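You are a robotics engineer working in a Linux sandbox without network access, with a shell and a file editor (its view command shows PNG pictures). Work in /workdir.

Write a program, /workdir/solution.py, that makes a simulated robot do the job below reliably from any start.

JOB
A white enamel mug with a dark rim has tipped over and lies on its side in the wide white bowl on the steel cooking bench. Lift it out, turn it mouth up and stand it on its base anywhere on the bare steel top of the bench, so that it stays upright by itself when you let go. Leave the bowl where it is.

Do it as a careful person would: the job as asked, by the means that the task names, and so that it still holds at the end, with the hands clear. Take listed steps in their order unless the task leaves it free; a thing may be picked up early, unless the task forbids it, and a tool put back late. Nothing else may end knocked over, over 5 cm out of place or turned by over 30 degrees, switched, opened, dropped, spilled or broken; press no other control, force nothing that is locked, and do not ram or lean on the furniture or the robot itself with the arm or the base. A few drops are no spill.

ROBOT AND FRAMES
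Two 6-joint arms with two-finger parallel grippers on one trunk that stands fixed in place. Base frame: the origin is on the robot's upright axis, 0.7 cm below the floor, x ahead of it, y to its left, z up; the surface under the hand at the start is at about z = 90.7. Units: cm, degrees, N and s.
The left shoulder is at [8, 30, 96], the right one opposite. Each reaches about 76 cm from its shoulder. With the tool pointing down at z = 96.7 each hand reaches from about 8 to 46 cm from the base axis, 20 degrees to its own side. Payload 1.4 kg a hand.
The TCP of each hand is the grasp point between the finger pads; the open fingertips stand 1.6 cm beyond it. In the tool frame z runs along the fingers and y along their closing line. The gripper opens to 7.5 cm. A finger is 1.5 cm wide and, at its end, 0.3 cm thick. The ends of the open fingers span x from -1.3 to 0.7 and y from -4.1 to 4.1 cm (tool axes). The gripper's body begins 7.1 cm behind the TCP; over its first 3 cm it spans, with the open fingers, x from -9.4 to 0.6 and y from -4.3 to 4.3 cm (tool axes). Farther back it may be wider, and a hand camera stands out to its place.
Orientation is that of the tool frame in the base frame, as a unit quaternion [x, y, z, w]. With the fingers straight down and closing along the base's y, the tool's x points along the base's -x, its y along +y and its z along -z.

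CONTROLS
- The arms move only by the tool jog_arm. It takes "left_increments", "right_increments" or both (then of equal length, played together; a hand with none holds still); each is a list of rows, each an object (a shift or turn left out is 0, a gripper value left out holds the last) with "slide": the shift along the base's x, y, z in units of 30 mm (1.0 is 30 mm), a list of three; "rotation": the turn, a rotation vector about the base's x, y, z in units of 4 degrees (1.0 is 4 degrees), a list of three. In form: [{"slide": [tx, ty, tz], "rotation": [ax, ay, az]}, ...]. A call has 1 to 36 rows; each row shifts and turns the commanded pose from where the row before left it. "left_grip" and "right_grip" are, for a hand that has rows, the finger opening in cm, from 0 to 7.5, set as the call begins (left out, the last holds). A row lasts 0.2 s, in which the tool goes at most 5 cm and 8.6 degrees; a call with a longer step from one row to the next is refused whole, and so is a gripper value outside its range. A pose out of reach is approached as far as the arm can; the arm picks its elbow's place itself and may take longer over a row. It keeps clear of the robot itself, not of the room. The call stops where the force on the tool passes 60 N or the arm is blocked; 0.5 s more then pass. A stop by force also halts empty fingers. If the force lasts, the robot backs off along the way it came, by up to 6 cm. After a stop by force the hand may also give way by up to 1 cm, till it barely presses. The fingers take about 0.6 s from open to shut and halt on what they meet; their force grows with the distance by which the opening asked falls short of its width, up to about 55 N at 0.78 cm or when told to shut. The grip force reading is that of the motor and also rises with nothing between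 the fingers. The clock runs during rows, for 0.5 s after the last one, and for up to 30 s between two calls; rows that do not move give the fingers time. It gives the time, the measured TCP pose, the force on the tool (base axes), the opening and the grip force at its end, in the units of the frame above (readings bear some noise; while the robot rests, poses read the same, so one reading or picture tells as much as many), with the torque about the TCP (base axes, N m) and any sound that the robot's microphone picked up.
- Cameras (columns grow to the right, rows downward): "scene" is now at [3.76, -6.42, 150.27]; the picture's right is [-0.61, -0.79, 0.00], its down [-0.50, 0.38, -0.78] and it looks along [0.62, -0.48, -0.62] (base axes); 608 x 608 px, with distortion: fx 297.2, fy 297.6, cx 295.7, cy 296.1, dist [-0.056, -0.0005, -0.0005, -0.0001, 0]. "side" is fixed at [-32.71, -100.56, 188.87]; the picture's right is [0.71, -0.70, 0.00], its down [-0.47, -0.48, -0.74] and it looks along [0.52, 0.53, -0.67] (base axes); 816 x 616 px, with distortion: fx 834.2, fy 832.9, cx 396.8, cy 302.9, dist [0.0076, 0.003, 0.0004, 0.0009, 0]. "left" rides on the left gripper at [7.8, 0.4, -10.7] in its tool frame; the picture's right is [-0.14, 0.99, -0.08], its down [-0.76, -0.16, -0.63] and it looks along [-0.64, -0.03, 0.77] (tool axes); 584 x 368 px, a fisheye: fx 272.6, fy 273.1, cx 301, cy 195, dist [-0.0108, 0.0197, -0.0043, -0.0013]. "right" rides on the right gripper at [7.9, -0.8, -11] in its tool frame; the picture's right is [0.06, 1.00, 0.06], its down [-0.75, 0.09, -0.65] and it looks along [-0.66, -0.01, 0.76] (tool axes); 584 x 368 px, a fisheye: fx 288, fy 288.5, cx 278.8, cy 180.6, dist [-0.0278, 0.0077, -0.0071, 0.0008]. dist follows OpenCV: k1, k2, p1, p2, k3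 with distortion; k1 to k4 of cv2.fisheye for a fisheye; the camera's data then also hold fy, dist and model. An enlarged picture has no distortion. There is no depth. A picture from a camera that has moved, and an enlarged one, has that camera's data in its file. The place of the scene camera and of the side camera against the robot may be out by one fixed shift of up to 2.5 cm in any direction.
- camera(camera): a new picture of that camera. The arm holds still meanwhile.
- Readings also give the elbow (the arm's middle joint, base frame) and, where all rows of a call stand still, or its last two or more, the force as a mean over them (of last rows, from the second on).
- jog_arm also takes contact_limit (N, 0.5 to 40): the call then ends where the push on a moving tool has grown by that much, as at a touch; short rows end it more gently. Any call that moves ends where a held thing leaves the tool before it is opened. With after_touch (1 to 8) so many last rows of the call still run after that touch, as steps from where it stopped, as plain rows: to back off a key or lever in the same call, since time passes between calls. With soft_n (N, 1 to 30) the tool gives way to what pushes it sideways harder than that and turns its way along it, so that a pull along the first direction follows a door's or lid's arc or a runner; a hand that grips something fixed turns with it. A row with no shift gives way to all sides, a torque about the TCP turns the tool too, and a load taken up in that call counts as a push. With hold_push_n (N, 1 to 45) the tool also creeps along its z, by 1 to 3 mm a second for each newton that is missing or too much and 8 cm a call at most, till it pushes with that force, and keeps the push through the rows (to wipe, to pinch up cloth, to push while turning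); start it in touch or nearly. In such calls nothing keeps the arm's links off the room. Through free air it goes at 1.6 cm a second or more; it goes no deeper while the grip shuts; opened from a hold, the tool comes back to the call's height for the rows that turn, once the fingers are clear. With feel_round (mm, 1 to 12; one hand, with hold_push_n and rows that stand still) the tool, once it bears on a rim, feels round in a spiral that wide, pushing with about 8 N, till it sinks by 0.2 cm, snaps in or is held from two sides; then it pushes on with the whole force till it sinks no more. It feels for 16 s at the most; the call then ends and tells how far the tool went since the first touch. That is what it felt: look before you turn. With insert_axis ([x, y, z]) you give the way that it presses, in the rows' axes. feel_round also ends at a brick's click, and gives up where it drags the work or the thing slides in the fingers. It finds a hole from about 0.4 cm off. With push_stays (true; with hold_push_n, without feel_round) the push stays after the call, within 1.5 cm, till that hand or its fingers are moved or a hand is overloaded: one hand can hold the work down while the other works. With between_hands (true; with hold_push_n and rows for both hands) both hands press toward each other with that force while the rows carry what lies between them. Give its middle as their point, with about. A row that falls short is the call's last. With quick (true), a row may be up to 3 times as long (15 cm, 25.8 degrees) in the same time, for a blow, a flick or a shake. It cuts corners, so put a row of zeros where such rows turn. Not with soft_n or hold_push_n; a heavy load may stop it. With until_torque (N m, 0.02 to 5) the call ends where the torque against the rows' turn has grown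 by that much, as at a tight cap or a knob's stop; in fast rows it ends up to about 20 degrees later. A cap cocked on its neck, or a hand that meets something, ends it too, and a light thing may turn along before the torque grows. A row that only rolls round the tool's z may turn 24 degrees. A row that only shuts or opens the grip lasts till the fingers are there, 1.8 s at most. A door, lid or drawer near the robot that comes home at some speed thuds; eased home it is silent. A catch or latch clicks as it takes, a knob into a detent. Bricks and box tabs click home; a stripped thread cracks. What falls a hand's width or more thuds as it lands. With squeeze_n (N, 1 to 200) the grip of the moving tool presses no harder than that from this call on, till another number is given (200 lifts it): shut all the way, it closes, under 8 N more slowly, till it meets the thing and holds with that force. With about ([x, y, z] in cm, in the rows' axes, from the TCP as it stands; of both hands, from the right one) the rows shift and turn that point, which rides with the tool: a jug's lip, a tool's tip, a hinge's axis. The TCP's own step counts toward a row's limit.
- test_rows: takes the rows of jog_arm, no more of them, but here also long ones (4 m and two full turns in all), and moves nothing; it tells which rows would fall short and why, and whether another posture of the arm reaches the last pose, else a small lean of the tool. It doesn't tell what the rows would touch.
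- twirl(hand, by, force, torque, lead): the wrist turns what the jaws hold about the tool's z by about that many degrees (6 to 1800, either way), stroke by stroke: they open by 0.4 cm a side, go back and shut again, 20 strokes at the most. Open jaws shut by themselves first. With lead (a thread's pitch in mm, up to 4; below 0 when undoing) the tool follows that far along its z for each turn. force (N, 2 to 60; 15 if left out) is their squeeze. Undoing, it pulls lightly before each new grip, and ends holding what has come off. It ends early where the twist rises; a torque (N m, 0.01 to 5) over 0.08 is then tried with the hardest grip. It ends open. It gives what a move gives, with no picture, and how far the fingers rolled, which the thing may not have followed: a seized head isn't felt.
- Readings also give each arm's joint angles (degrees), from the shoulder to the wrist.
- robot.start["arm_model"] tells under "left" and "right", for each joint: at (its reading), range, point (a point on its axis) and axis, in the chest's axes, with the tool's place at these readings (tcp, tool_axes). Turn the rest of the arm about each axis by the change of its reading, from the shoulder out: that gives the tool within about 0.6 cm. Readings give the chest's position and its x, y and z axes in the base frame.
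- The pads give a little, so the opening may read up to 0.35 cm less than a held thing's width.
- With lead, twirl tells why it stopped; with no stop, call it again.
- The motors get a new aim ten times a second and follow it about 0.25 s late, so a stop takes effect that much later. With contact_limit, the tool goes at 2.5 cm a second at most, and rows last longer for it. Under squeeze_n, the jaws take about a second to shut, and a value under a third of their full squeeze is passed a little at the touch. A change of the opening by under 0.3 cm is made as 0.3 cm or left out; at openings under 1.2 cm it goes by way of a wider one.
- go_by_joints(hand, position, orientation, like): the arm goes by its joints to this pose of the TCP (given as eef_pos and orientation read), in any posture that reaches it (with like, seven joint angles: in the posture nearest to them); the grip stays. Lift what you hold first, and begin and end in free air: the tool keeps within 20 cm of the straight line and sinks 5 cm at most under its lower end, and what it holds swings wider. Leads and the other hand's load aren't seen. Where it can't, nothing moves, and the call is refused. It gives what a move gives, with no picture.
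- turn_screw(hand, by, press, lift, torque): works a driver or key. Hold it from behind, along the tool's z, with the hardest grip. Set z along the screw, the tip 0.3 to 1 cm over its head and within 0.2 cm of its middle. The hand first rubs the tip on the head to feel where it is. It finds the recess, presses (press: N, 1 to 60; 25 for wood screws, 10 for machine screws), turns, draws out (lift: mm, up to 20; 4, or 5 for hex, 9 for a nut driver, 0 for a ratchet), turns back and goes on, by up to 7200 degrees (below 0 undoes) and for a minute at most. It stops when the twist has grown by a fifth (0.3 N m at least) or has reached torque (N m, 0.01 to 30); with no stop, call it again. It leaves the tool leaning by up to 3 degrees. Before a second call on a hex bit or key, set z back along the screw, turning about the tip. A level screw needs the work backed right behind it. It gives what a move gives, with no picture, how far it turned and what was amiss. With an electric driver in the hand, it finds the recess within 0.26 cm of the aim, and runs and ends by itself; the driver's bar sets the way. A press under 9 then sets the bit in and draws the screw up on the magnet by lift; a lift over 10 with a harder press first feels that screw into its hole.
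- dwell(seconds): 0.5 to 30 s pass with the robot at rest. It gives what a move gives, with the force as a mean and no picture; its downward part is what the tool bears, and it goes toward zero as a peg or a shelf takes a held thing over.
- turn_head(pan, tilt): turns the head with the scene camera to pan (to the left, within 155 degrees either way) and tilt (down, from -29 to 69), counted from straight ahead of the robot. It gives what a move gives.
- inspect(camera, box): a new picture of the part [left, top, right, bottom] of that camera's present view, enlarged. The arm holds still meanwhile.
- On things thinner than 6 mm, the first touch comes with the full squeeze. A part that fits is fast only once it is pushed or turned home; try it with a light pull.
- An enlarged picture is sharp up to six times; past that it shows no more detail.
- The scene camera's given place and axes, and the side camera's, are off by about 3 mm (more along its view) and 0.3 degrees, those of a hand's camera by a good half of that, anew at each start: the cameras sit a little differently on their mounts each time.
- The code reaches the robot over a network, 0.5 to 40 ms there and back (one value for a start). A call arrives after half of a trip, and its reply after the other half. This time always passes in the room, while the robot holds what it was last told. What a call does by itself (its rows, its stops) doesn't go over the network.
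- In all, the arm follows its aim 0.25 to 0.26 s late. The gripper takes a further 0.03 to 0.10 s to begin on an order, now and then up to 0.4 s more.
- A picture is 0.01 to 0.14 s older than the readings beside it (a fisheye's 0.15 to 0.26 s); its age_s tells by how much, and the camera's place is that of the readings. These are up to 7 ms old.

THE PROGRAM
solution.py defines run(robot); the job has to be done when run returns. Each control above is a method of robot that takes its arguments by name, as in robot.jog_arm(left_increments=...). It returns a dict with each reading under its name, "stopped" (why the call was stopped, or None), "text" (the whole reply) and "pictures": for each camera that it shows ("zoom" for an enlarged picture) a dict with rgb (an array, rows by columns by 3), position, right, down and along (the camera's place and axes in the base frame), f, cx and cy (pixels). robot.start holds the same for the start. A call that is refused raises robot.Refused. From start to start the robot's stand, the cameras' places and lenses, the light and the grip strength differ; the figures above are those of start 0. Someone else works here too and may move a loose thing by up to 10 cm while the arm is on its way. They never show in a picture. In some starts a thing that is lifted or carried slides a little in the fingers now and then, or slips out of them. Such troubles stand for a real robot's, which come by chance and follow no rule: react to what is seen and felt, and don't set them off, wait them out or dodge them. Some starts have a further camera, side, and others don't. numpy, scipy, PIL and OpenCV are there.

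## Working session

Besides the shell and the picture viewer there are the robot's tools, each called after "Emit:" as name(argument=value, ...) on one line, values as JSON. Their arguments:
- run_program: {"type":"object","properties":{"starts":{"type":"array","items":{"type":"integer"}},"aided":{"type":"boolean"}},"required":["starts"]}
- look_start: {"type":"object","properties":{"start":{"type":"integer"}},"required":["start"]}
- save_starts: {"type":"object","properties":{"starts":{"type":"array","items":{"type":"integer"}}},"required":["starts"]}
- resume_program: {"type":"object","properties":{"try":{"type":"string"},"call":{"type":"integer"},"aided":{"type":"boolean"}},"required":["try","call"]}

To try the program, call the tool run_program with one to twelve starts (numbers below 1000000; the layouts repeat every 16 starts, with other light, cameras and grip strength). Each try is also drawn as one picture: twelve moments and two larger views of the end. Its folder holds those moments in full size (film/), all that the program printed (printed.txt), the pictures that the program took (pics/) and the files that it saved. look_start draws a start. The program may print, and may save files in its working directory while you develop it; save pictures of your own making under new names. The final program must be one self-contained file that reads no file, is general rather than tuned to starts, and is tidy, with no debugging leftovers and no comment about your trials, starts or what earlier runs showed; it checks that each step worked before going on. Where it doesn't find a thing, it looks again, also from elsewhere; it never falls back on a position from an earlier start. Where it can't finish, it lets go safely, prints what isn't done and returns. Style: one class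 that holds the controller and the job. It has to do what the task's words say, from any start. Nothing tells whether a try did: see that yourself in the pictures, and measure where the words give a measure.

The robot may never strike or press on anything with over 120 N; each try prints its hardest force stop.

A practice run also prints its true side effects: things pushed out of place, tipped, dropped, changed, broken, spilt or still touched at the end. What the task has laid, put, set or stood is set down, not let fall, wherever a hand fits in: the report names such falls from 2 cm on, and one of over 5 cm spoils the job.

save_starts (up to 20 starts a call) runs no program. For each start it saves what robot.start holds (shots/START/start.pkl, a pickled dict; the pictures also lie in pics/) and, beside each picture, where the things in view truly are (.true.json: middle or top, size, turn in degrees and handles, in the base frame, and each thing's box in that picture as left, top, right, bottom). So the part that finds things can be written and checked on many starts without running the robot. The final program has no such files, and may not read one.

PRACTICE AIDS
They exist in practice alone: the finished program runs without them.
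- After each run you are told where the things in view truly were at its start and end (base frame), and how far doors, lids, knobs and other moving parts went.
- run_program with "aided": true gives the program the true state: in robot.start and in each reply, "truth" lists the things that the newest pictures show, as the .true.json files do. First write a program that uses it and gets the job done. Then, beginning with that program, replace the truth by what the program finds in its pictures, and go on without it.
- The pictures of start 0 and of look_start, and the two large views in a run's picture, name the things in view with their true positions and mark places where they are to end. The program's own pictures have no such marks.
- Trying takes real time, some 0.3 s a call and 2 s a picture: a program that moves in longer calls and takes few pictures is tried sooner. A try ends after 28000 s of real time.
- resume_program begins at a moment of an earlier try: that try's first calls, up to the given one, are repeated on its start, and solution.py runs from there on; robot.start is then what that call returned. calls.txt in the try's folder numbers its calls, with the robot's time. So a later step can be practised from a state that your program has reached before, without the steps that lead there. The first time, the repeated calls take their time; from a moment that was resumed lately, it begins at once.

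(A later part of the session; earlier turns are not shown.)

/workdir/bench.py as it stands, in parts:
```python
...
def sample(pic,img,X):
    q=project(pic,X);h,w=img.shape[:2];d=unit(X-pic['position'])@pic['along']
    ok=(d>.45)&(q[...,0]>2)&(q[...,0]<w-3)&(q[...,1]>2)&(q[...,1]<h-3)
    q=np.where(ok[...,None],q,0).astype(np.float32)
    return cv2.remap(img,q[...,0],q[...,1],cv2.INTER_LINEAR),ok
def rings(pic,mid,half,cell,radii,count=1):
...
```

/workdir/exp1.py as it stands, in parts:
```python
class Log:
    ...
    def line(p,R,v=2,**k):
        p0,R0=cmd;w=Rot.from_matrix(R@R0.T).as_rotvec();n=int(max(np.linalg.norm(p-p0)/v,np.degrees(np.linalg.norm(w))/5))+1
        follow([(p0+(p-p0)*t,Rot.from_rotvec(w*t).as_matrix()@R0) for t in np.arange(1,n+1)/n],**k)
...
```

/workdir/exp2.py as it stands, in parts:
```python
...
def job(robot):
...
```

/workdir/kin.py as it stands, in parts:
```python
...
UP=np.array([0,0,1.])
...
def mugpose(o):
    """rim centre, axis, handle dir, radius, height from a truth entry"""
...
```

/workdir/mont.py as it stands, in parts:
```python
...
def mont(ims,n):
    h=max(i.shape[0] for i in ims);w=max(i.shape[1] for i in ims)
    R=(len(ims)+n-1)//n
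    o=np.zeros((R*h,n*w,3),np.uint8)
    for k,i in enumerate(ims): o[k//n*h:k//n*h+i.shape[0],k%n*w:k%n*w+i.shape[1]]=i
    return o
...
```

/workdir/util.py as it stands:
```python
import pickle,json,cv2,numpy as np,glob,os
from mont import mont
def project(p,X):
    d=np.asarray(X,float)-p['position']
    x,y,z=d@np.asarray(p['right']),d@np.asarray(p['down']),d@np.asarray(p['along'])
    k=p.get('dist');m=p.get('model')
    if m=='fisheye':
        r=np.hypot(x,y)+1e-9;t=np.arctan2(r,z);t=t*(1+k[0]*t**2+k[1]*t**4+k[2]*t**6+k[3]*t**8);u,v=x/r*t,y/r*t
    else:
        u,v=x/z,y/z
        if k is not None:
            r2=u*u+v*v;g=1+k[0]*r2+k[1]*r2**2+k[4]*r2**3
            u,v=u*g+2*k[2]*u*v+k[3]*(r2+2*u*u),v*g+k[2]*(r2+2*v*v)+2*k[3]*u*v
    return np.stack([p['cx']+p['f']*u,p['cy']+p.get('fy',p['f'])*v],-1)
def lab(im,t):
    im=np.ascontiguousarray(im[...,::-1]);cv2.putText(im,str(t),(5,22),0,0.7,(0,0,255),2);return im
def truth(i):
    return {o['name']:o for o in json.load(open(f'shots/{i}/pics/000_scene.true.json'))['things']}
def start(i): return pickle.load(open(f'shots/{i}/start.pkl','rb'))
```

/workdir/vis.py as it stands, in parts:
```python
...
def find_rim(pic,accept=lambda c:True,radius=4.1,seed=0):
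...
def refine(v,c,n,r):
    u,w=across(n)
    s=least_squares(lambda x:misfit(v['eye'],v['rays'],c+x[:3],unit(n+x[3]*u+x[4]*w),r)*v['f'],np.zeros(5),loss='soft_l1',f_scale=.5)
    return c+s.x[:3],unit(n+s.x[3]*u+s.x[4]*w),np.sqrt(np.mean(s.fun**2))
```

View /workdir/tmp/show.png

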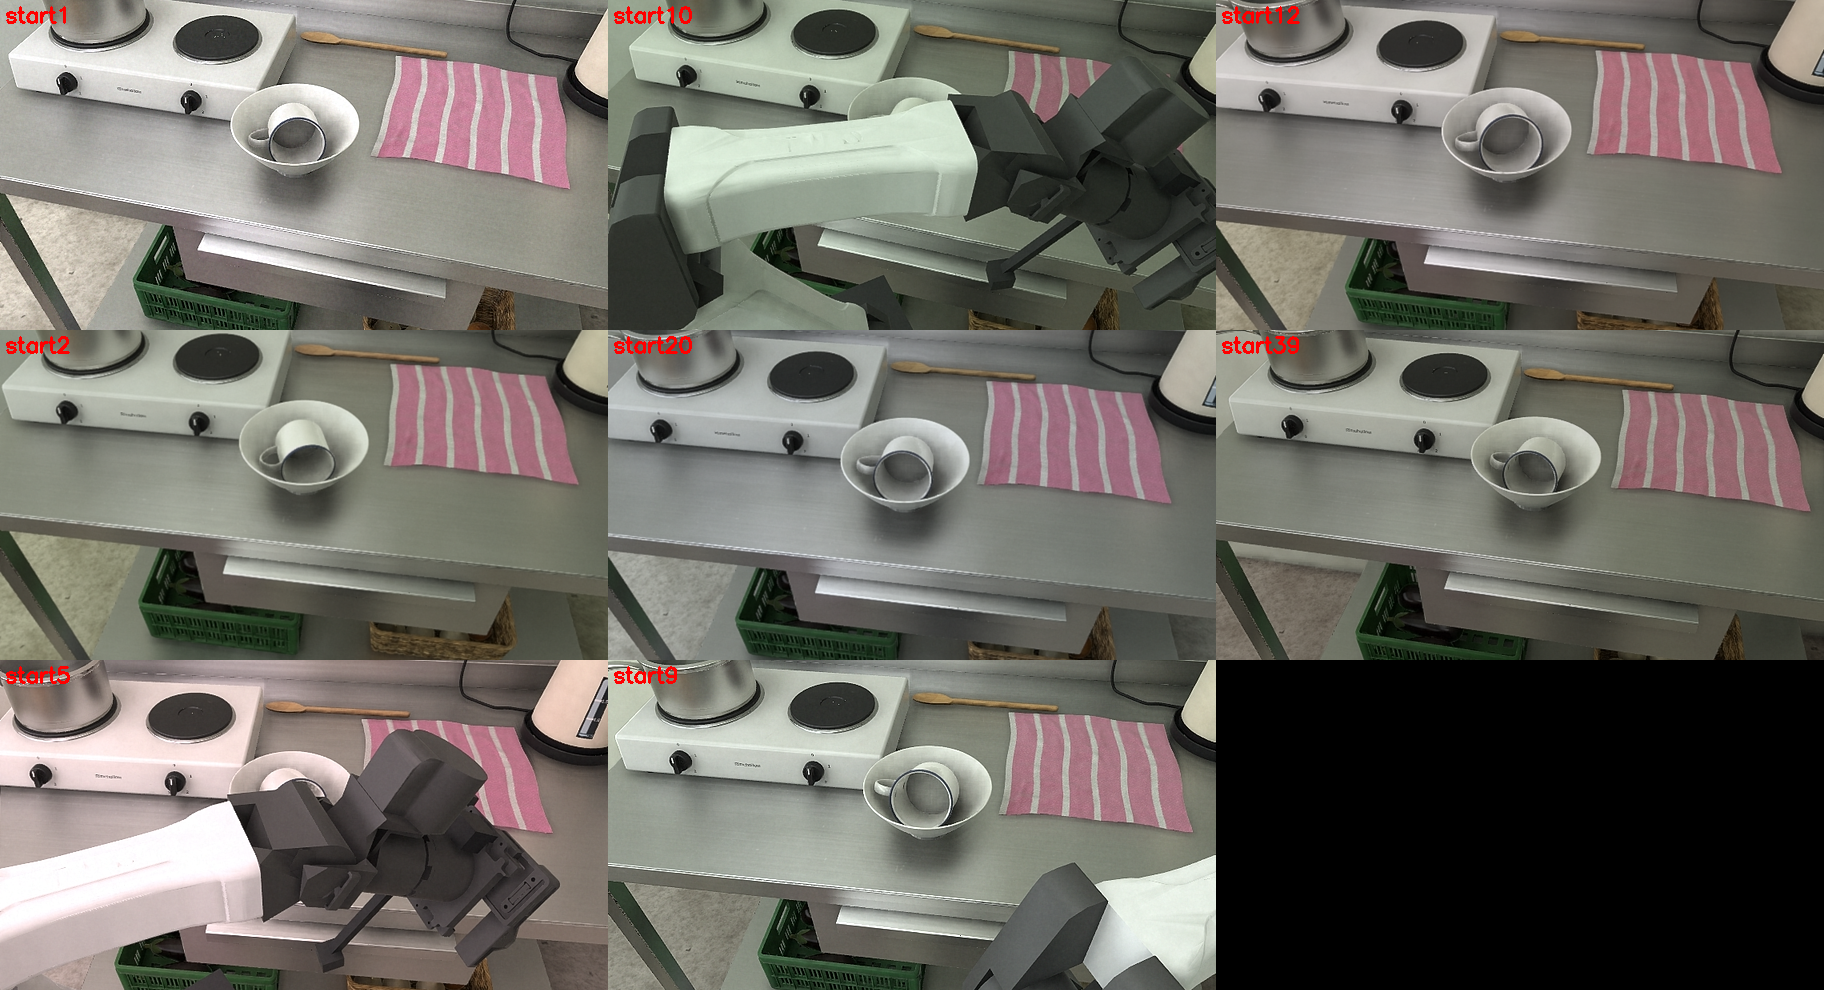

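```bash
cd /workdir && cat > ana3.py <<'E'
from bench import *
np.set_printoptions(precision=2,suppress=True,linewidth=200)
ims=[]
def front_edge(pic,foot):
    L=np.log(pic['rgb'].astype(np.float32).mean(2)+20)
    u=np.arange(-36,36.1,.5);v=np.arange(-30,-2,.125)
    def prof(a):
        ey=np.array([np.cos(a),np.sin(a),0]);ex=np.cross(ey,UP)
        im,ok=sample(pic,L,foot+u[None,:,None]*ex+v[:,None,None]*ey)
        g=np.gradient(im,axis=0);g=g-ndimage.median_filter(g,(15,1));g=np.clip(g,-.08,.08)*ndimage.binary_erosion(ok)
        return np.median(ndimage.maximum_filter1d(np.abs(ndimage.uniform_filter1d(g,21,axis=1)),3,axis=0),axis=1),ey
    d=foot-pic['position'];a=np.arctan2(d[1],d[0])
    for st in(np.arange(-50,50,1.),np.arange(-1.5,1.5,.2)):
        a=max(a+np.radians(st),key=lambda a:np.sum(prof(a)[0]**2))
    p,ey=prof(a)
    k=np.flatnonzero((p>.012))
    return v[k[-1]],ey,p,k[-1]
for run in sorted(glob.glob('runs/005_*')):
    if run[-2:] in('10','t5'): continue
    L=pickle.load(open(run+'/log.pkl','rb'))
    Z=[o for n,k,o in L if n=='inspect'];wide=Z.pop(1);p=wide['pictures']['zoom']
    T={o['name']:o for o in wide['truth']};c,a,hx,r,h,_=mugpose(T['enamel mug']);B=np.array(T['noodle bowl']['centre'])+UP*4.15
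    z=Z[0]['pictures']['zoom'];v=find_rim(z,radius=r*1.01);cc,nn=max(v['poses'],key=lambda p:p[1]@a);cc,nn,e=refine(v,cc,nn,r*1.01)
    b,R,sc=rings(z,B+cc-c,14,.15,np.arange(8.5,10.3,.05))[0]
    v,ey,pr,j=front_edge(p,b-UP*8.4)
    bt=T['cooking bench top'];tv=(np.array(bt['top'])-B)@ey-31.3
    print(run[9:],b-B-cc+c,R.round(2),sc.round(2),'edge',v,tv.round(1),'ang %.1f'%(np.degrees(np.arctan2(ey[1],ey[0]))-90-bt['yaw']),'pk %.3f bg %.3f'%(pr[j-6:j+1].max(),pr[j+5:].max()))
    o=b-UP*8.4+v*ey;ex=np.cross(ey,UP)
    U,V=np.meshgrid(np.arange(-50,50,.25),np.arange(45,-3,-.25))
    im,ok=sample(p,np.log(cv2.GaussianBlur(p['rgb'].astype(np.float32),(0,0),.8)+20),o+U[...,None]*ex+V[...,None]*ey)
    gy,gx=np.gradient(im.mean(2));g=np.hypot(gx,gy)
    ch=cv2.GaussianBlur(im-im.mean(2,keepdims=True),(0,0),1.5);ch=np.linalg.norm(ch-np.median(ch[(V>1)&(V<10)&ok],0),axis=-1)
    o=(np.exp(im)-20).clip(0,255).astype(np.uint8);o[ch>.1]=(0,0,255);o[g>.03]=(255,255,0);o[g>.05]=(255,0,0)
    ims.append(lab(cv2.resize(o,None,fx=1.5,fy=1.5),run[9:]))
cv2.imwrite('tmp/show.png',mont(ims,3))
E
time python3 ana3.py
```

```text
Traceback (most recent call last):
  File "/workdir/ana3.py", line 22, in <module>
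    T={o['name']:o for o in wide['truth']};c,a,hx,r,h,_=mugpose(T['enamel mug']);B=np.array(T['noodle bowl']['centre'])+UP*4.15
                                                                                            ~^^^^^^^^^^^^^^^
KeyError: 'noodle bowl'

real	0m1.106s
user	0m0.792s
sys	0m0.133s
```

View /workdir/tmp/show.png

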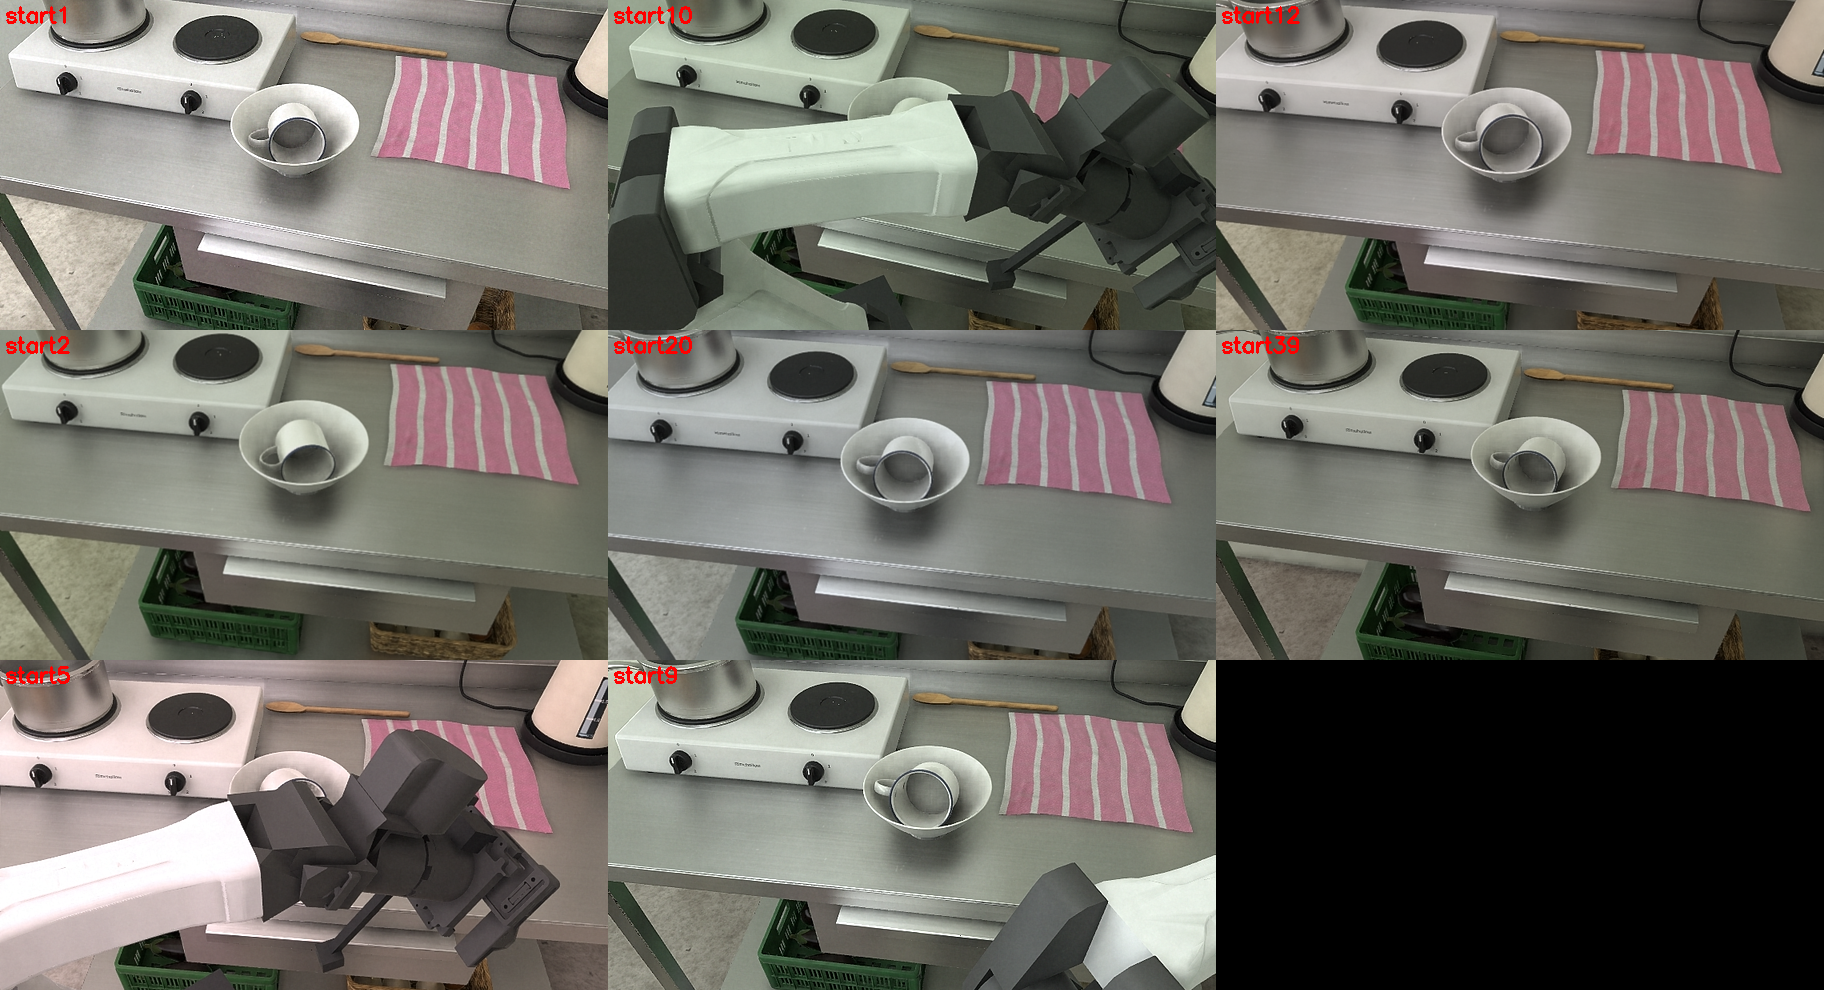

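```bash
cd /workdir && sed -i "s/for o in wide\['truth'\]/for o in L[0][2]['truth']/" ana3.py && rm tmp/show.png && time python3 ana3.py
```

```text
start1 [ 0.1 -0.2  0. ] 9.45 0.87 edge -13.25 -13.0 ang -0.2 pk 0.077 bg 0.011
start12 [ 0.25 -0.35  0.  ] 9.4 0.88 edge -13.0 -12.7 ang -0.3 pk 0.079 bg 0.007
start2 [ 0.1  -0.05  0.  ] 9.6 0.89 edge -12.625 -12.3 ang 0.7 pk 0.074 bg 0.005
start20 [ 0.25 -0.05  0.  ] 9.5 0.89 edge -13.375 -13.0 ang 0.3 pk 0.077 bg 0.007
start39 [ 0.1  -0.05  0.  ] 9.4 0.89 edge -13.5 -13.1 ang 0.1 pk 0.080 bg 0.008
start9 [ 0.25 -0.35 -0.  ] 9.4 0.86 edge -13.75 -13.5 ang 0.1 pk 0.079 bg 0.010
real	0m10.945s
user	0m10.594s
sys	0m0.313s
```

View /workdir/tmp/show.png

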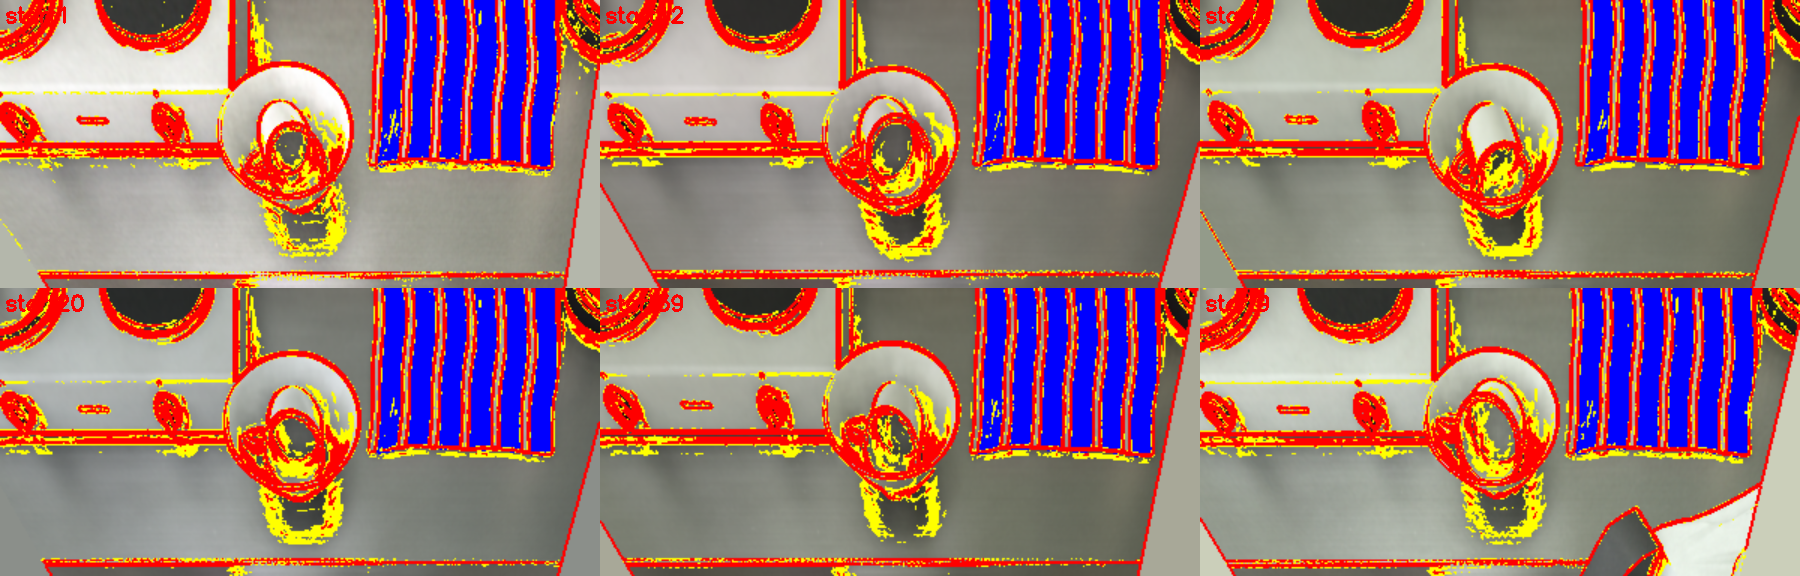

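```bash
cd /workdir && python3 - <<'E'
from util import *;from kin import *
L=[]
G=pickle.load(open('runs/003_start3/log.pkl','rb'))
for j in(13,22):
    s=G[j-1][2];h='left';p=G[j][2]['pictures'][h];P=np.array(s[h+'_eef_pos']);R=Rot.from_quat(s[h+'_orientation']).as_matrix()
    y,z=np.meshgrid(np.arange(-7,7,1/30),np.arange(3,-10,-1/30))
    X=P+np.stack([np.where(z>-7.1,.6-z*.08,.6),y,z],-1)@R.T
    q=project(p,X).astype(np.float32);im=(255*(cv2.remap(p['rgb'],q[...,0],q[...,1],cv2.INTER_CUBIC)/255.)**.5).astype(np.uint8)
    im=lab(im,s[h+'_finger_gap']);
    for k in range(0,15): cv2.line(im,(k*30,0),(k*30,400),(0,0,255) if k==7 else (0,200,0),1);cv2.line(im,(0,k*30),(430,k*30),(0,0,255) if k==3 else (0,200,0),1)
    L.append(im)
cv2.imwrite('tmp/a.png',mont(L,2))
E
```

```text
(no output)
```

View /workdir/tmp/a.png

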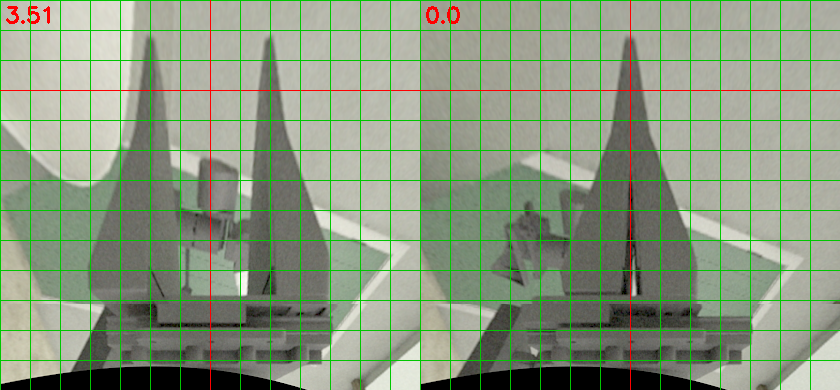

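```bash
cd /workdir && cat > core.py <<'E'
"""Lift the tipped-over enamel mug out of the bowl and stand it on the bare steel of the bench.

The mug is wider than the gripper opens, so it is pinched by its wall. Its pose comes from the
dark blue rim. Places are kept as the scene camera sees them; what a hand reads differs from that
by a bias, which is measured whenever both see the mug. Lengths are in cm, angles in degrees.
A pose is (position, rotation matrix); a mug is (middle of the rim, axis out of the mouth).
"""
from itertools import product

import cv2
import numpy as np
from scipy import ndimage
from scipy.optimize import least_squares
from scipy.signal import fftconvolve
from scipy.spatial.transform import Rotation

UP = np.array([0.0, 0.0, 1.0])
HANDS = ("left", "right")

# Arm: joints are azimuth, shoulder, elbow, wrist pitch, wrist swing and roll.
ARM_BASE = {"left": np.array([6.0, 30.0, 96.0]), "right": np.array([6.0, -30.0, 96.0])}
SHOULDER, UPPER_ARM, FOREARM, WRIST = 2.0, 26.4, 25.23, 7.39
STRAIGHT_ELBOW = 13.74
WRIST_TO_TCP = np.array([4.38, 0.0, 16.64])
JOINT_LOW = np.array([-140.0, -88.0, -90.0, -88.0, -86.0, -118.0])
JOINT_HIGH = np.array([140.0, 118.0, 175.0, 88.0, 86.0, 118.0])
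FOLDED = {"left": np.array([-25.0, -75, 168, -6, 0, 0]), "right": np.array([25.0, -75, 168, -6, 0, 0])}
RAISED = [-50.0, 125.0, 30.0]

# Rough sizes and shapes; the cameras give the scale.
BENCH_HEIGHT = 90.3
MUG_RADIUS = 4.3
MUG_HEIGHT = 1.8        # in rim radii
HANDLE_REACH = 1.72     # in rim radii
BOWL_RADIUS = 9.45
BOWL_PROFILE = np.array([[0, 0.08], [0.42, 0.08], [0.7, 0.4], [1.0, 0.885]])     # in bowl radii

# Map of the bench top: along the front edge, and inward from it.
CELL = 0.25
MAP_ALONG = np.arange(-52, 52, CELL)
MAP_INWARD = np.arange(-20, 56, CELL)

RELEASE_GAP = 3.2
ATTEMPTS = 7


class MugJob:
    """The controller and the job."""

    def __init__(self, robot):
        self.robot = robot
        self.reading = dict(robot.start)
        self.command = {hand: self.pose(hand) for hand in HANDS}
        self.scene = None       # newest whole picture of the scene camera
        self.radius = None      # of the mug's rim
        self.mug = None
        self.bowl = None        # middle of its foot, radius
        self.bench_z = BENCH_HEIGHT
        self.edge = None        # a point on the bench's front edge, and the way inward
        self.steel = None       # map of the distance to whatever is not bare steel
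        self.clutter = None     # map of the distance to the other things on the bench
        self.bias = np.zeros(3)
        self.hand = None        # the hand at work
        self.held = None        # the mug in that hand's frame

    # ------------------------------------------------------------------ geometry

    @staticmethod
    def unit(v):
        return v / (np.linalg.norm(v, axis=-1, keepdims=True) + 1e-12)

    @staticmethod
    def angle(a, b):
        return np.degrees(np.arccos(np.clip(a @ b, -1, 1)))

    @staticmethod
    def turn(rotvec):
        return Rotation.from_rotvec(rotvec, degrees=True).as_matrix()

    @staticmethod
    def turn_between(start, end):
        return Rotation.from_matrix(end @ start.T).as_rotvec(degrees=True)

    def swing(self, a, b):
        """The shortest rotation that takes direction a to direction b."""
        return self.turn(self.unit(np.cross(a, b)) * self.angle(a, b))

    def across(self, axis):
        u = self.unit(np.cross(axis, UP if abs(axis[2]) < 0.9 else [1.0, 0, 0]))
        return u, np.cross(axis, u)

    def circle(self, middle, axis, radius, count):
        u, v = self.across(axis)
        t = np.linspace(0, 2 * np.pi, count, endpoint=False)[:, None]
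        return middle + radius * (np.cos(t) * u + np.sin(t) * v)

    def body_middle(self, mug):
        return mug[0] - mug[1] * self.radius * MUG_HEIGHT / 2

    # ------------------------------------------------------------------ arm model

    def arm_points(self, hand, joints):
        """Shoulder, elbow, both wrist joints and the wrist motor, for rows of joint angles."""
        azimuth, lean, elbow, pitch = np.radians(joints[:, :4].T)[..., None]
        out = np.concatenate([np.cos(azimuth), np.sin(azimuth), 0 * azimuth], -1)
        fore, wrist = lean + elbow - np.radians(STRAIGHT_ELBOW), lean + elbow + pitch
        links = [(SHOULDER, np.pi / 2), (UPPER_ARM, lean), (FOREARM, fore), (WRIST, wrist),
                 (6.0, wrist - np.pi / 2)]
        steps = [length * (np.sin(a) * out + np.cos(a) * UP) for length, a in links]
        return ARM_BASE[hand] + np.cumsum(np.stack(steps, 1), 1)

    def forward(self, hand, joints):
        """Tool positions and rotations for rows of joint angles."""
        wrist = np.c_[joints[:, 1:4].sum(1), joints[:, 4:]]
        rotation = (Rotation.from_euler("z", joints[:, :1], degrees=True)
                    * Rotation.from_euler("YXZ", wrist, degrees=True)).as_matrix()
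        return self.arm_points(hand, joints)[:, 3] + rotation @ WRIST_TO_TCP, rotation

    def inverse(self, hand, position, rotation):
        """Joint angles for rows of poses, and the room left to the arm's limits (about cm)."""
        w = position - rotation @ WRIST_TO_TCP - ARM_BASE[hand]
        azimuth, out = np.arctan2(w[:, 1], w[:, 0]), np.hypot(w[:, 0], w[:, 1])
        c, s = np.cos(azimuth)[:, None], np.sin(azimuth)[:, None]
        ahead, left = c * rotation[:, 0] + s * rotation[:, 1], c * rotation[:, 1] - s * rotation[:, 0]
        wrist = np.arctan2(ahead[:, 2], rotation[:, 2, 2]) % (2 * np.pi)
        x, z = out - SHOULDER - WRIST * np.sin(wrist), w[:, 2] - WRIST * np.cos(wrist)
        span = np.hypot(x, z)
        bend = np.arccos(np.clip((span**2 - UPPER_ARM**2 - FOREARM**2) / (2 * UPPER_ARM * FOREARM), -1, 1))
        lean = np.arctan2(x, z) - np.arctan2(FOREARM * np.sin(bend), UPPER_ARM + FOREARM * np.cos(bend))
        elbow = bend + np.radians(STRAIGHT_ELBOW)
        joints = np.degrees(np.c_[azimuth, lean, elbow, wrist - lean - elbow,
                                  -np.arcsin(np.clip(left[:, 2], -1, 1)), np.arctan2(left[:, 0], left[:, 1])])
        to_limits = np.minimum(joints - JOINT_LOW, JOINT_HIGH - joints).min(1) / 4
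        return joints, np.min([to_limits, UPPER_ARM + FOREARM - span, out - 4], 0)

    def joints_of(self, hand, pose):
        return self.inverse(hand, pose[0][None], pose[1][None])[0][0]

    def spheres(self, hand, position, rotation, gap):
        """Centres and radii of spheres that outline the hand and the arm, for rows of poses."""
        finger = [(0, 0.3, 1.5), (0.8, 0.65, -1.4), (-2.4, 0.4, -1.4), (1.1, 1.4, -3.5), (-3.6, 1.0, -3.5)]
        finger += [(x, 2.2, -5.7) for x in (1.2, -0.5, -2.2, -3.9, -5.5)]
        shape = [(x, side * (gap / 2 + y), z, 0) for x, y, z in finger for side in (1, -1)]
        shape += [(x, y, z, 0) for x in np.linspace(0.6, -9.4, 6) for y in (4.3, -4.3) for z in (-7.1, -9.3)]
        shape += [(-8.4, y, -8.1, 1.2) for y in (-2, 0, 2)]
        shape += [(-4.4, 0, -11, 3.3), (-4.4, 0, -14, 3.3), (4, 0, -12, 1.5), (8.6, 0, -11.6, 2.3)]
        shape = np.array(shape)
        arm = self.arm_points(hand, self.inverse(hand, position, rotation)[0])
        links = [arm[:, k:k + 1] + t * (arm[:, k + 1:k + 2] - arm[:, k:k + 1])
                 for k in (0, 1) for t in (0.2, 0.4, 0.6, 0.8)]
        tool = position[:, None] + np.einsum("nij,kj->nki", rotation, shape[:, :3])
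        return (np.concatenate([tool, arm[:, 1:], *links], 1),
                np.r_[shape[:, 3], 5.5, 4.0, 4.0, 4.0, np.full(len(links), 3.8)])

    # ------------------------------------------------------------------ motion

    def pose(self, hand):
        return (np.array(self.reading[hand + "_eef_pos"], float),
                Rotation.from_quat(self.reading[hand + "_orientation"]).as_matrix())

    def gap(self, hand):
        return self.reading[hand + "_finger_gap"]

    def move(self, hand, waypoints, speed=2.0, grip=None, **options):
        """Go smoothly through poses at up to speed cm a row; tells whether the arm got there."""
        path = [self.command[hand], *waypoints]
        legs = [(b[0] - a[0], self.turn_between(a[1], b[1])) for a, b in zip(path, path[1:])]
        lengths = [max(np.linalg.norm(d), np.linalg.norm(w) / 2.3, 1e-6) / speed for d, w in legs]
        marks = np.r_[0, np.cumsum(lengths)]
        count = int(np.ceil(marks[-1])) + (3 if marks[-1] > 1 else 0)
        pace = np.minimum(np.minimum(np.arange(1, count + 1), np.arange(count, 0, -1)), 4)
        rows, last = [], path[0]
        for s in np.cumsum(pace) / pace.sum() * marks[-1]:
            k = min(np.searchsorted(marks, s) - 1, len(legs) - 1)
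            t = (s - marks[k]) / lengths[k]
            pose = path[k][0] + t * legs[k][0], self.turn(t * legs[k][1]) @ path[k][1]
            rows.append({"slide": ((pose[0] - last[0]) / 3).tolist(),
                         "rotation": (self.turn_between(last[1], pose[1]) / 4).tolist()})
            last = pose
        if grip is not None:
            options[hand + "_grip"] = float(grip)
        for k in range(0, len(rows), 36):
            reply = self.robot.jog_arm(**{hand + "_increments": rows[k:k + 36]}, **options)
            self.reading.update(reply)
            if reply["stopped"] or "out of reach" in reply["text"]:
                self.command[hand] = self.pose(hand)
                return False
        arrived = np.linalg.norm(self.pose(hand)[0] - last[0]) < 4
        self.command[hand] = last if arrived else self.pose(hand)
        return arrived

    def steer(self, target, speed, **options):
        """Shift the working hand's command by what its measured pose lacks of the target."""
        (position, rotation), command = self.pose(self.hand), self.command[self.hand]
        aim = command[0] + target[0] - position, target[1] @ rotation.T @ command[1]
        return self.move(self.hand, [aim], speed, **options)

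    def shift(self, step, speed, **options):
        position, rotation = self.command[self.hand]
        return self.move(self.hand, [(position + step, rotation)], speed, **options)

    def travel(self, hand, goal, **options):
        """Take the empty hand to these joint angles, by way of a raised posture."""
        start = self.joints_of(hand, self.command[hand])
        stops = [start, np.r_[start[0], RAISED, start[4:] / 2], np.r_[goal[0], RAISED, goal[4:] / 2], goal]
        joints = np.concatenate([np.linspace(a, b, 16)[1:] for a, b in zip(stops, stops[1:])])
        return self.move(hand, list(zip(*self.forward(hand, joints))), 3.4, **options)

    def fold(self, hand):
        """Raise the hand over the things on the bench and fold the arm out of the head's view."""
        for _ in range(2):
            position, rotation = self.command[hand]
            if np.abs(self.joints_of(hand, (position, rotation)) - FOLDED[hand]).max() < 8:
                return
            back = self.unit((ARM_BASE[hand] - position) * [1, 1, 0])
            rise = max(BENCH_HEIGHT + 10 - position[2], 0)
            if rise:
                self.move(hand, [(position + rise * (UP + 0.3 * back), rotation)])
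            self.travel(hand, FOLDED[hand])

    # ------------------------------------------------------------------ cameras

    @staticmethod
    def project(picture, points):
        d = points - picture["position"]
        x, y, z = d @ picture["right"], d @ picture["down"], d @ picture["along"]
        k = picture.get("dist", np.zeros(5))
        if picture.get("model") == "fisheye":
            r = np.hypot(x, y) + 1e-9
            t = np.arctan2(r, z)
            scale = t * np.polyval([*k[::-1], 1], t * t) / r
        else:
            z = np.maximum(z, 1e-3)
            scale = np.polyval([k[4], k[1], k[0], 1], np.minimum((x * x + y * y) / z**2, 4)) / z
        return np.stack([picture["cx"] + picture["f"] * x * scale,
                         picture["cy"] + picture.get("fy", picture["f"]) * y * scale], -1)

    def rays(self, picture, pixels):
        matrix = np.array([[picture["f"], 0, picture["cx"]],
                           [0, picture.get("fy", picture["f"]), picture["cy"]], [0, 0, 1]], float)
        lens = cv2.fisheye if picture.get("model") == "fisheye" else cv2
        flat = lens.undistortPoints(pixels.astype(float).reshape(-1, 1, 2), matrix,
                                    np.asarray(picture.get("dist", np.zeros(5)), float))[:, 0]
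        return self.unit(flat[:, :1] * picture["right"] + flat[:, 1:] * picture["down"] + picture["along"])

    def sample(self, picture, image, points):
        """The image's values at a grid of points in the room, and which of them are in view."""
        pixels = self.project(picture, points)
        inside = np.all((pixels > 2) & (pixels < np.array(image.shape[1::-1]) - 3), -1)
        values = cv2.remap(image, np.clip(pixels, -9, 9999).astype(np.float32), None, cv2.INTER_LINEAR,
                           borderMode=cv2.BORDER_REPLICATE)
        return values, inside

    @staticmethod
    def log_colours(picture, blur, dark=20):
        return np.log(cv2.GaussianBlur(picture["rgb"].astype(np.float32), (0, 0), blur) + dark)

    def picture(self, camera):
        return self.robot.camera(camera=camera)["pictures"][camera]

    def face(self, pan, tilt=45):
        self.robot.turn_head(pan=float(np.clip(pan, -150, 150)), tilt=tilt)
        self.reading.update(self.robot.dwell(seconds=0.5))
        self.scene = self.picture("scene")

    @staticmethod
    def bearing(point):
        return np.degrees(np.arctan2(point[1], point[0]))

    def zoom(self, point, half):
        """An enlarged scene picture of what lies within half cm of the point."""
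        size = np.array(self.scene["rgb"].shape[1::-1])
        depth = max((point - self.scene["position"]) @ self.scene["along"], 10)
        reach = min(half * self.scene["f"] / depth, size.min() / 2)
        middle = np.clip(self.project(self.scene, point), reach, size - reach)
        box = [int(x) for x in np.r_[middle - reach, middle + reach]]
        return self.robot.inspect(camera="scene", box=box)["pictures"]["zoom"]

    # ------------------------------------------------------------------ finding the mug's rim

    def blue_lines(self, picture):
        """Pixels on thin, dark blue lines: places, normals, strengths and the line each is on."""
        colours = self.log_colours(picture, 0.8, 12)
        light = colours[..., :2].mean(2)
        best = np.zeros(light.shape, np.float32)
        found = np.zeros((5, *light.shape), np.float32)
        for width in (1.5, 2.3, 3.5):
            slopes = []
            for channel in (colours[..., 2] - light, -light):
                gy, gx = np.gradient(cv2.GaussianBlur(channel, (0, 0), width))
                xy, xx = np.gradient(gx)
                slopes.append(np.array([gx, gy, xx, xy, np.gradient(gy, axis=0)]) * width**2)
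            gx, gy, xx, xy, yy = slopes[0] + 0.15 * slopes[1]
            normal = np.arctan2(-2 * xy, yy - xx) / 2
            nx, ny = np.cos(normal), np.sin(normal)
            blue, dark = [-(s[2] * nx * nx + 2 * s[3] * nx * ny + s[4] * ny * ny) for s in slopes]
            strength = blue + 0.15 * dark
            offset = (gx * nx + gy * ny) / np.maximum(strength, 1e-6)
            found = np.where(strength > best, [nx, ny, offset, blue, dark], found)
            best = np.maximum(best, strength)
        nx, ny, offset, blue, dark = found
        on = (np.abs(offset) < 0.7) & (blue > 0.02) & (dark > 0.03)
        _, labels, stats, _ = cv2.connectedComponentsWithStats(on.astype(np.uint8))
        on &= stats[labels, cv2.CC_STAT_AREA] >= 14
        normals = np.c_[nx[on], ny[on]]
        return np.argwhere(on)[:, ::-1] + offset[on, None] * normals, normals, blue[on], labels[on]

    def fit_cone(self, rays):
        middle = self.unit(rays.mean(0))
        basis = np.array([*self.across(middle), middle])
        basis[:2] /= np.std(rays @ basis[:2].T) + 1e-9
        e = rays @ basis.T
        terms = np.c_[e * e, 2 * e[:, [0, 0, 1]] * e[:, [1, 2, 2]]]
        cone = np.linalg.eigh(terms.T @ terms)[1][[0, 3, 4, 3, 1, 5, 4, 5, 2], 0]
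        return basis.T @ cone.reshape(3, 3) @ basis

    @staticmethod
    def cone_circles(cone, ahead):
        """The two circles of radius 1 that a camera sees as this cone, their axes toward it."""
        values, vectors = np.linalg.eigh(-cone * np.sign(np.linalg.det(cone)))
        low, mid, high = values
        if not low < 0 < mid:
            return []
        side = np.sqrt((high - mid) / (high - low)) * vectors[:, 2]
        along = np.sqrt((mid - low) / (high - low)) * vectors[:, 0] * np.sign(vectors[:, 0] @ ahead)
        return [((s * low * side + high * along) / np.sqrt(-high * low), -s * side - along) for s in (1, -1)]

    def polish(self, picture, rays, mug, radius):
        """Fit the rim's circle to the rays that were found on it."""
        u, v = self.across(mug[1])

        def varied(x):
            return mug[0] + x[:3], self.unit(mug[1] + x[3] * u + x[4] * v)

        def misfit(x):
            ring = self.unit(self.circle(*varied(x), radius, 180) - picture["position"])
            sideways = self.unit(np.cross(ring, np.roll(ring, -1, 0) - np.roll(ring, 1, 0)))
            return np.sum(rays * sideways[np.argmax(rays @ ring.T, 1)], 1) * picture["f"]

        return varied(least_squares(misfit, np.zeros(5), loss="soft_l1", f_scale=0.5, max_nfev=30).x)

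    def find_rim(self, picture, near, within):
        """Both poses that fit the rim in a picture, each with the points of it that are seen."""
        pixels, normals, strength, line = self.blue_lines(picture)
        if len(pixels) < 40:
            return []
        eye, radius = picture["position"], self.radius or MUG_RADIUS
        rays = self.rays(picture, pixels)
        sideways = self.unit(self.rays(picture, pixels + normals) - rays)

        def on_cone(cone):
            slope = rays @ cone
            value = np.sum(slope * rays, 1)
            slope -= value[:, None] * rays
            steep = np.linalg.norm(slope, axis=1)
            return (np.abs(value) * picture["f"] < 3 * steep) & (np.abs(np.sum(slope * sideways, 1)) > 0.93 * steep)

        def seen_points(mug, on):
            ring = self.circle(*mug, radius, 36)
            return ring[np.unique(np.argmax(rays[on] @ self.unit(ring - eye).T, 1))]

        random, best, best_score = np.random.default_rng(0), None, 0
        for seed in random.choice(len(rays), 250, p=strength**2 / np.sum(strength**2)):
            close = np.linalg.norm(pixels - pixels[seed], axis=1) < random.choice([0, 60, 120, 200])
            pool = np.flatnonzero(close | (line == line[seed]))
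            cone = self.fit_cone(rays[random.choice(pool, 6, False, strength[pool] / strength[pool].sum())])
            on = on_cone(cone)
            for _ in range(3):
                if on.sum() >= 30:
                    cone = self.fit_cone(rays[on])
                    on = on_cone(cone)
            if on.sum() < 40:
                continue
            mugs = [(eye + middle * radius, axis) for middle, axis in self.cone_circles(cone, rays[seed])]
            if not mugs or np.linalg.norm(mugs[0][0] - near) > within:
                continue
            count = len(seen_points(mugs[0], on))
            if count >= 13 and count * strength[on].sum() > best_score:
                best, best_score = (mugs, on), count * strength[on].sum()
        if best is None:
            return []
        mugs = [self.polish(picture, rays[best[1]], mug, radius) for mug in best[0]]
        return [(mug, seen_points(mug, best[1])) for mug in mugs]

    def track(self, picture, expected, within, turned, least=15):
        """The mug, if the picture shows enough of its rim close to the expected pose."""
        found = [(middle, axis * np.sign(axis @ expected[1]))
                 for (middle, axis), seen in self.find_rim(picture, expected[0], within) if len(seen) >= least]
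        mug = max(found, key=lambda m: m[1] @ expected[1], default=None)
        return mug if mug and self.angle(mug[1], expected[1]) < turned else None

    def sight_mug(self, near):
        """The mug's pose without a guess at its axis: the one on which two head positions agree."""
        views = []
        for aside in (-30, 30, 0, -45, 45):
            self.face(self.bearing(near) + aside, 42)
            view = self.find_rim(self.zoom(near, 13), near, 14)
            pairs = [(a, b) for earlier in views for a in earlier for b in view]
            views.append(view)
            if not pairs:
                continue
            pair = max(pairs, key=lambda p: abs(p[0][0][1] @ p[1][0][1]))
            if abs(pair[0][0][1] @ pair[1][0][1]) > np.cos(np.radians(7)):
                (middle, axis), seen = max(pair, key=lambda sight: len(sight[1]))
                line = middle - self.scene["position"]
                far_side = (seen - middle) @ self.unit(line - axis * (line @ axis)) > 2
                return middle, axis if far_side.sum() >= 2 else -axis
        return None

    # ------------------------------------------------------------------ finding the bowl and the bench

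    def find_rings(self, picture, middle, half, cell, radii, count=1):
        """The best level, bright rings at the height of middle: (centre, radius, share seen)."""
        steps = np.arange(-half, half, cell)
        grid = middle + np.stack([*np.meshgrid(steps, steps), np.zeros((len(steps),) * 2)], -1)
        light, inside = self.sample(picture, self.log_colours(picture, 0.7).mean(2), grid)
        if not inside.any():
            return []
        gy, gx = np.gradient(light)
        edges = (gx + 1j * gy)**2
        bright = ndimage.maximum_filter(light, 5) > np.median(light[inside]) - 0.1
        edges *= (inside & bright) / (np.abs(edges) + 0.012**2)
        scores = []
        for radius in radii:
            k = np.arange(-int(radius / cell) - 3, int(radius / cell) + 4)
            spokes = k[None] + 1j * k[:, None]
            ring = np.exp(-0.5 * ((np.abs(spokes) - radius / cell) / 0.6)**2)
            scores.append(fftconvolve(edges, ring / ring.sum() * np.exp(-2j * np.angle(spokes)), "same").real)
        score, size, rings = np.max(scores, 0), np.argmax(scores, 0), []
        for _ in range(count):
            k = np.unravel_index(score.argmax(), score.shape)
            rings.append((grid[k], radii[size[k]], score[k]))
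            score[np.linalg.norm(grid - grid[k], axis=-1) < 8] = 0
        return rings

    def bowl_candidates(self):
        ahead = self.unit(self.scene["along"] * [1, 1, 0]) * 65
        middle = ahead + UP * (self.bench_z + BOWL_RADIUS * BOWL_PROFILE[-1, 1])
        rings = self.find_rings(self.scene, middle, 55, 0.4, BOWL_RADIUS * np.arange(0.85, 1.16, 0.03), 4)
        return sorted((c for c, _, share in rings if share > 0.45), key=lambda c: np.linalg.norm(c - middle))

    def measure(self, mug):
        """Fix the scale from the mug and the bowl round it: sizes, places and the bench's height."""
        eye = self.scene["position"]
        per_radius = (mug[0] - eye) / MUG_RADIUS
        body = per_radius - mug[1] * MUG_HEIGHT / 2
        lowest = body[2] - abs(mug[1][2]) * MUG_HEIGHT / 2 - np.hypot(*mug[1][:2])
        radius = (BENCH_HEIGHT + 0.7 - eye[2]) / lowest
        guess = np.r_[(eye + body * radius)[:2], BENCH_HEIGHT + BOWL_RADIUS * BOWL_PROFILE[-1, 1]]
        rings = self.find_rings(self.zoom(guess, 24), guess, 24, 0.2, BOWL_RADIUS * np.arange(0.85, 1.15, 0.006))
        if not rings or rings[0][2] < 0.45:
            return False
        top, size, _ = rings[0]
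        bowl_per_radius = (top - eye) / size
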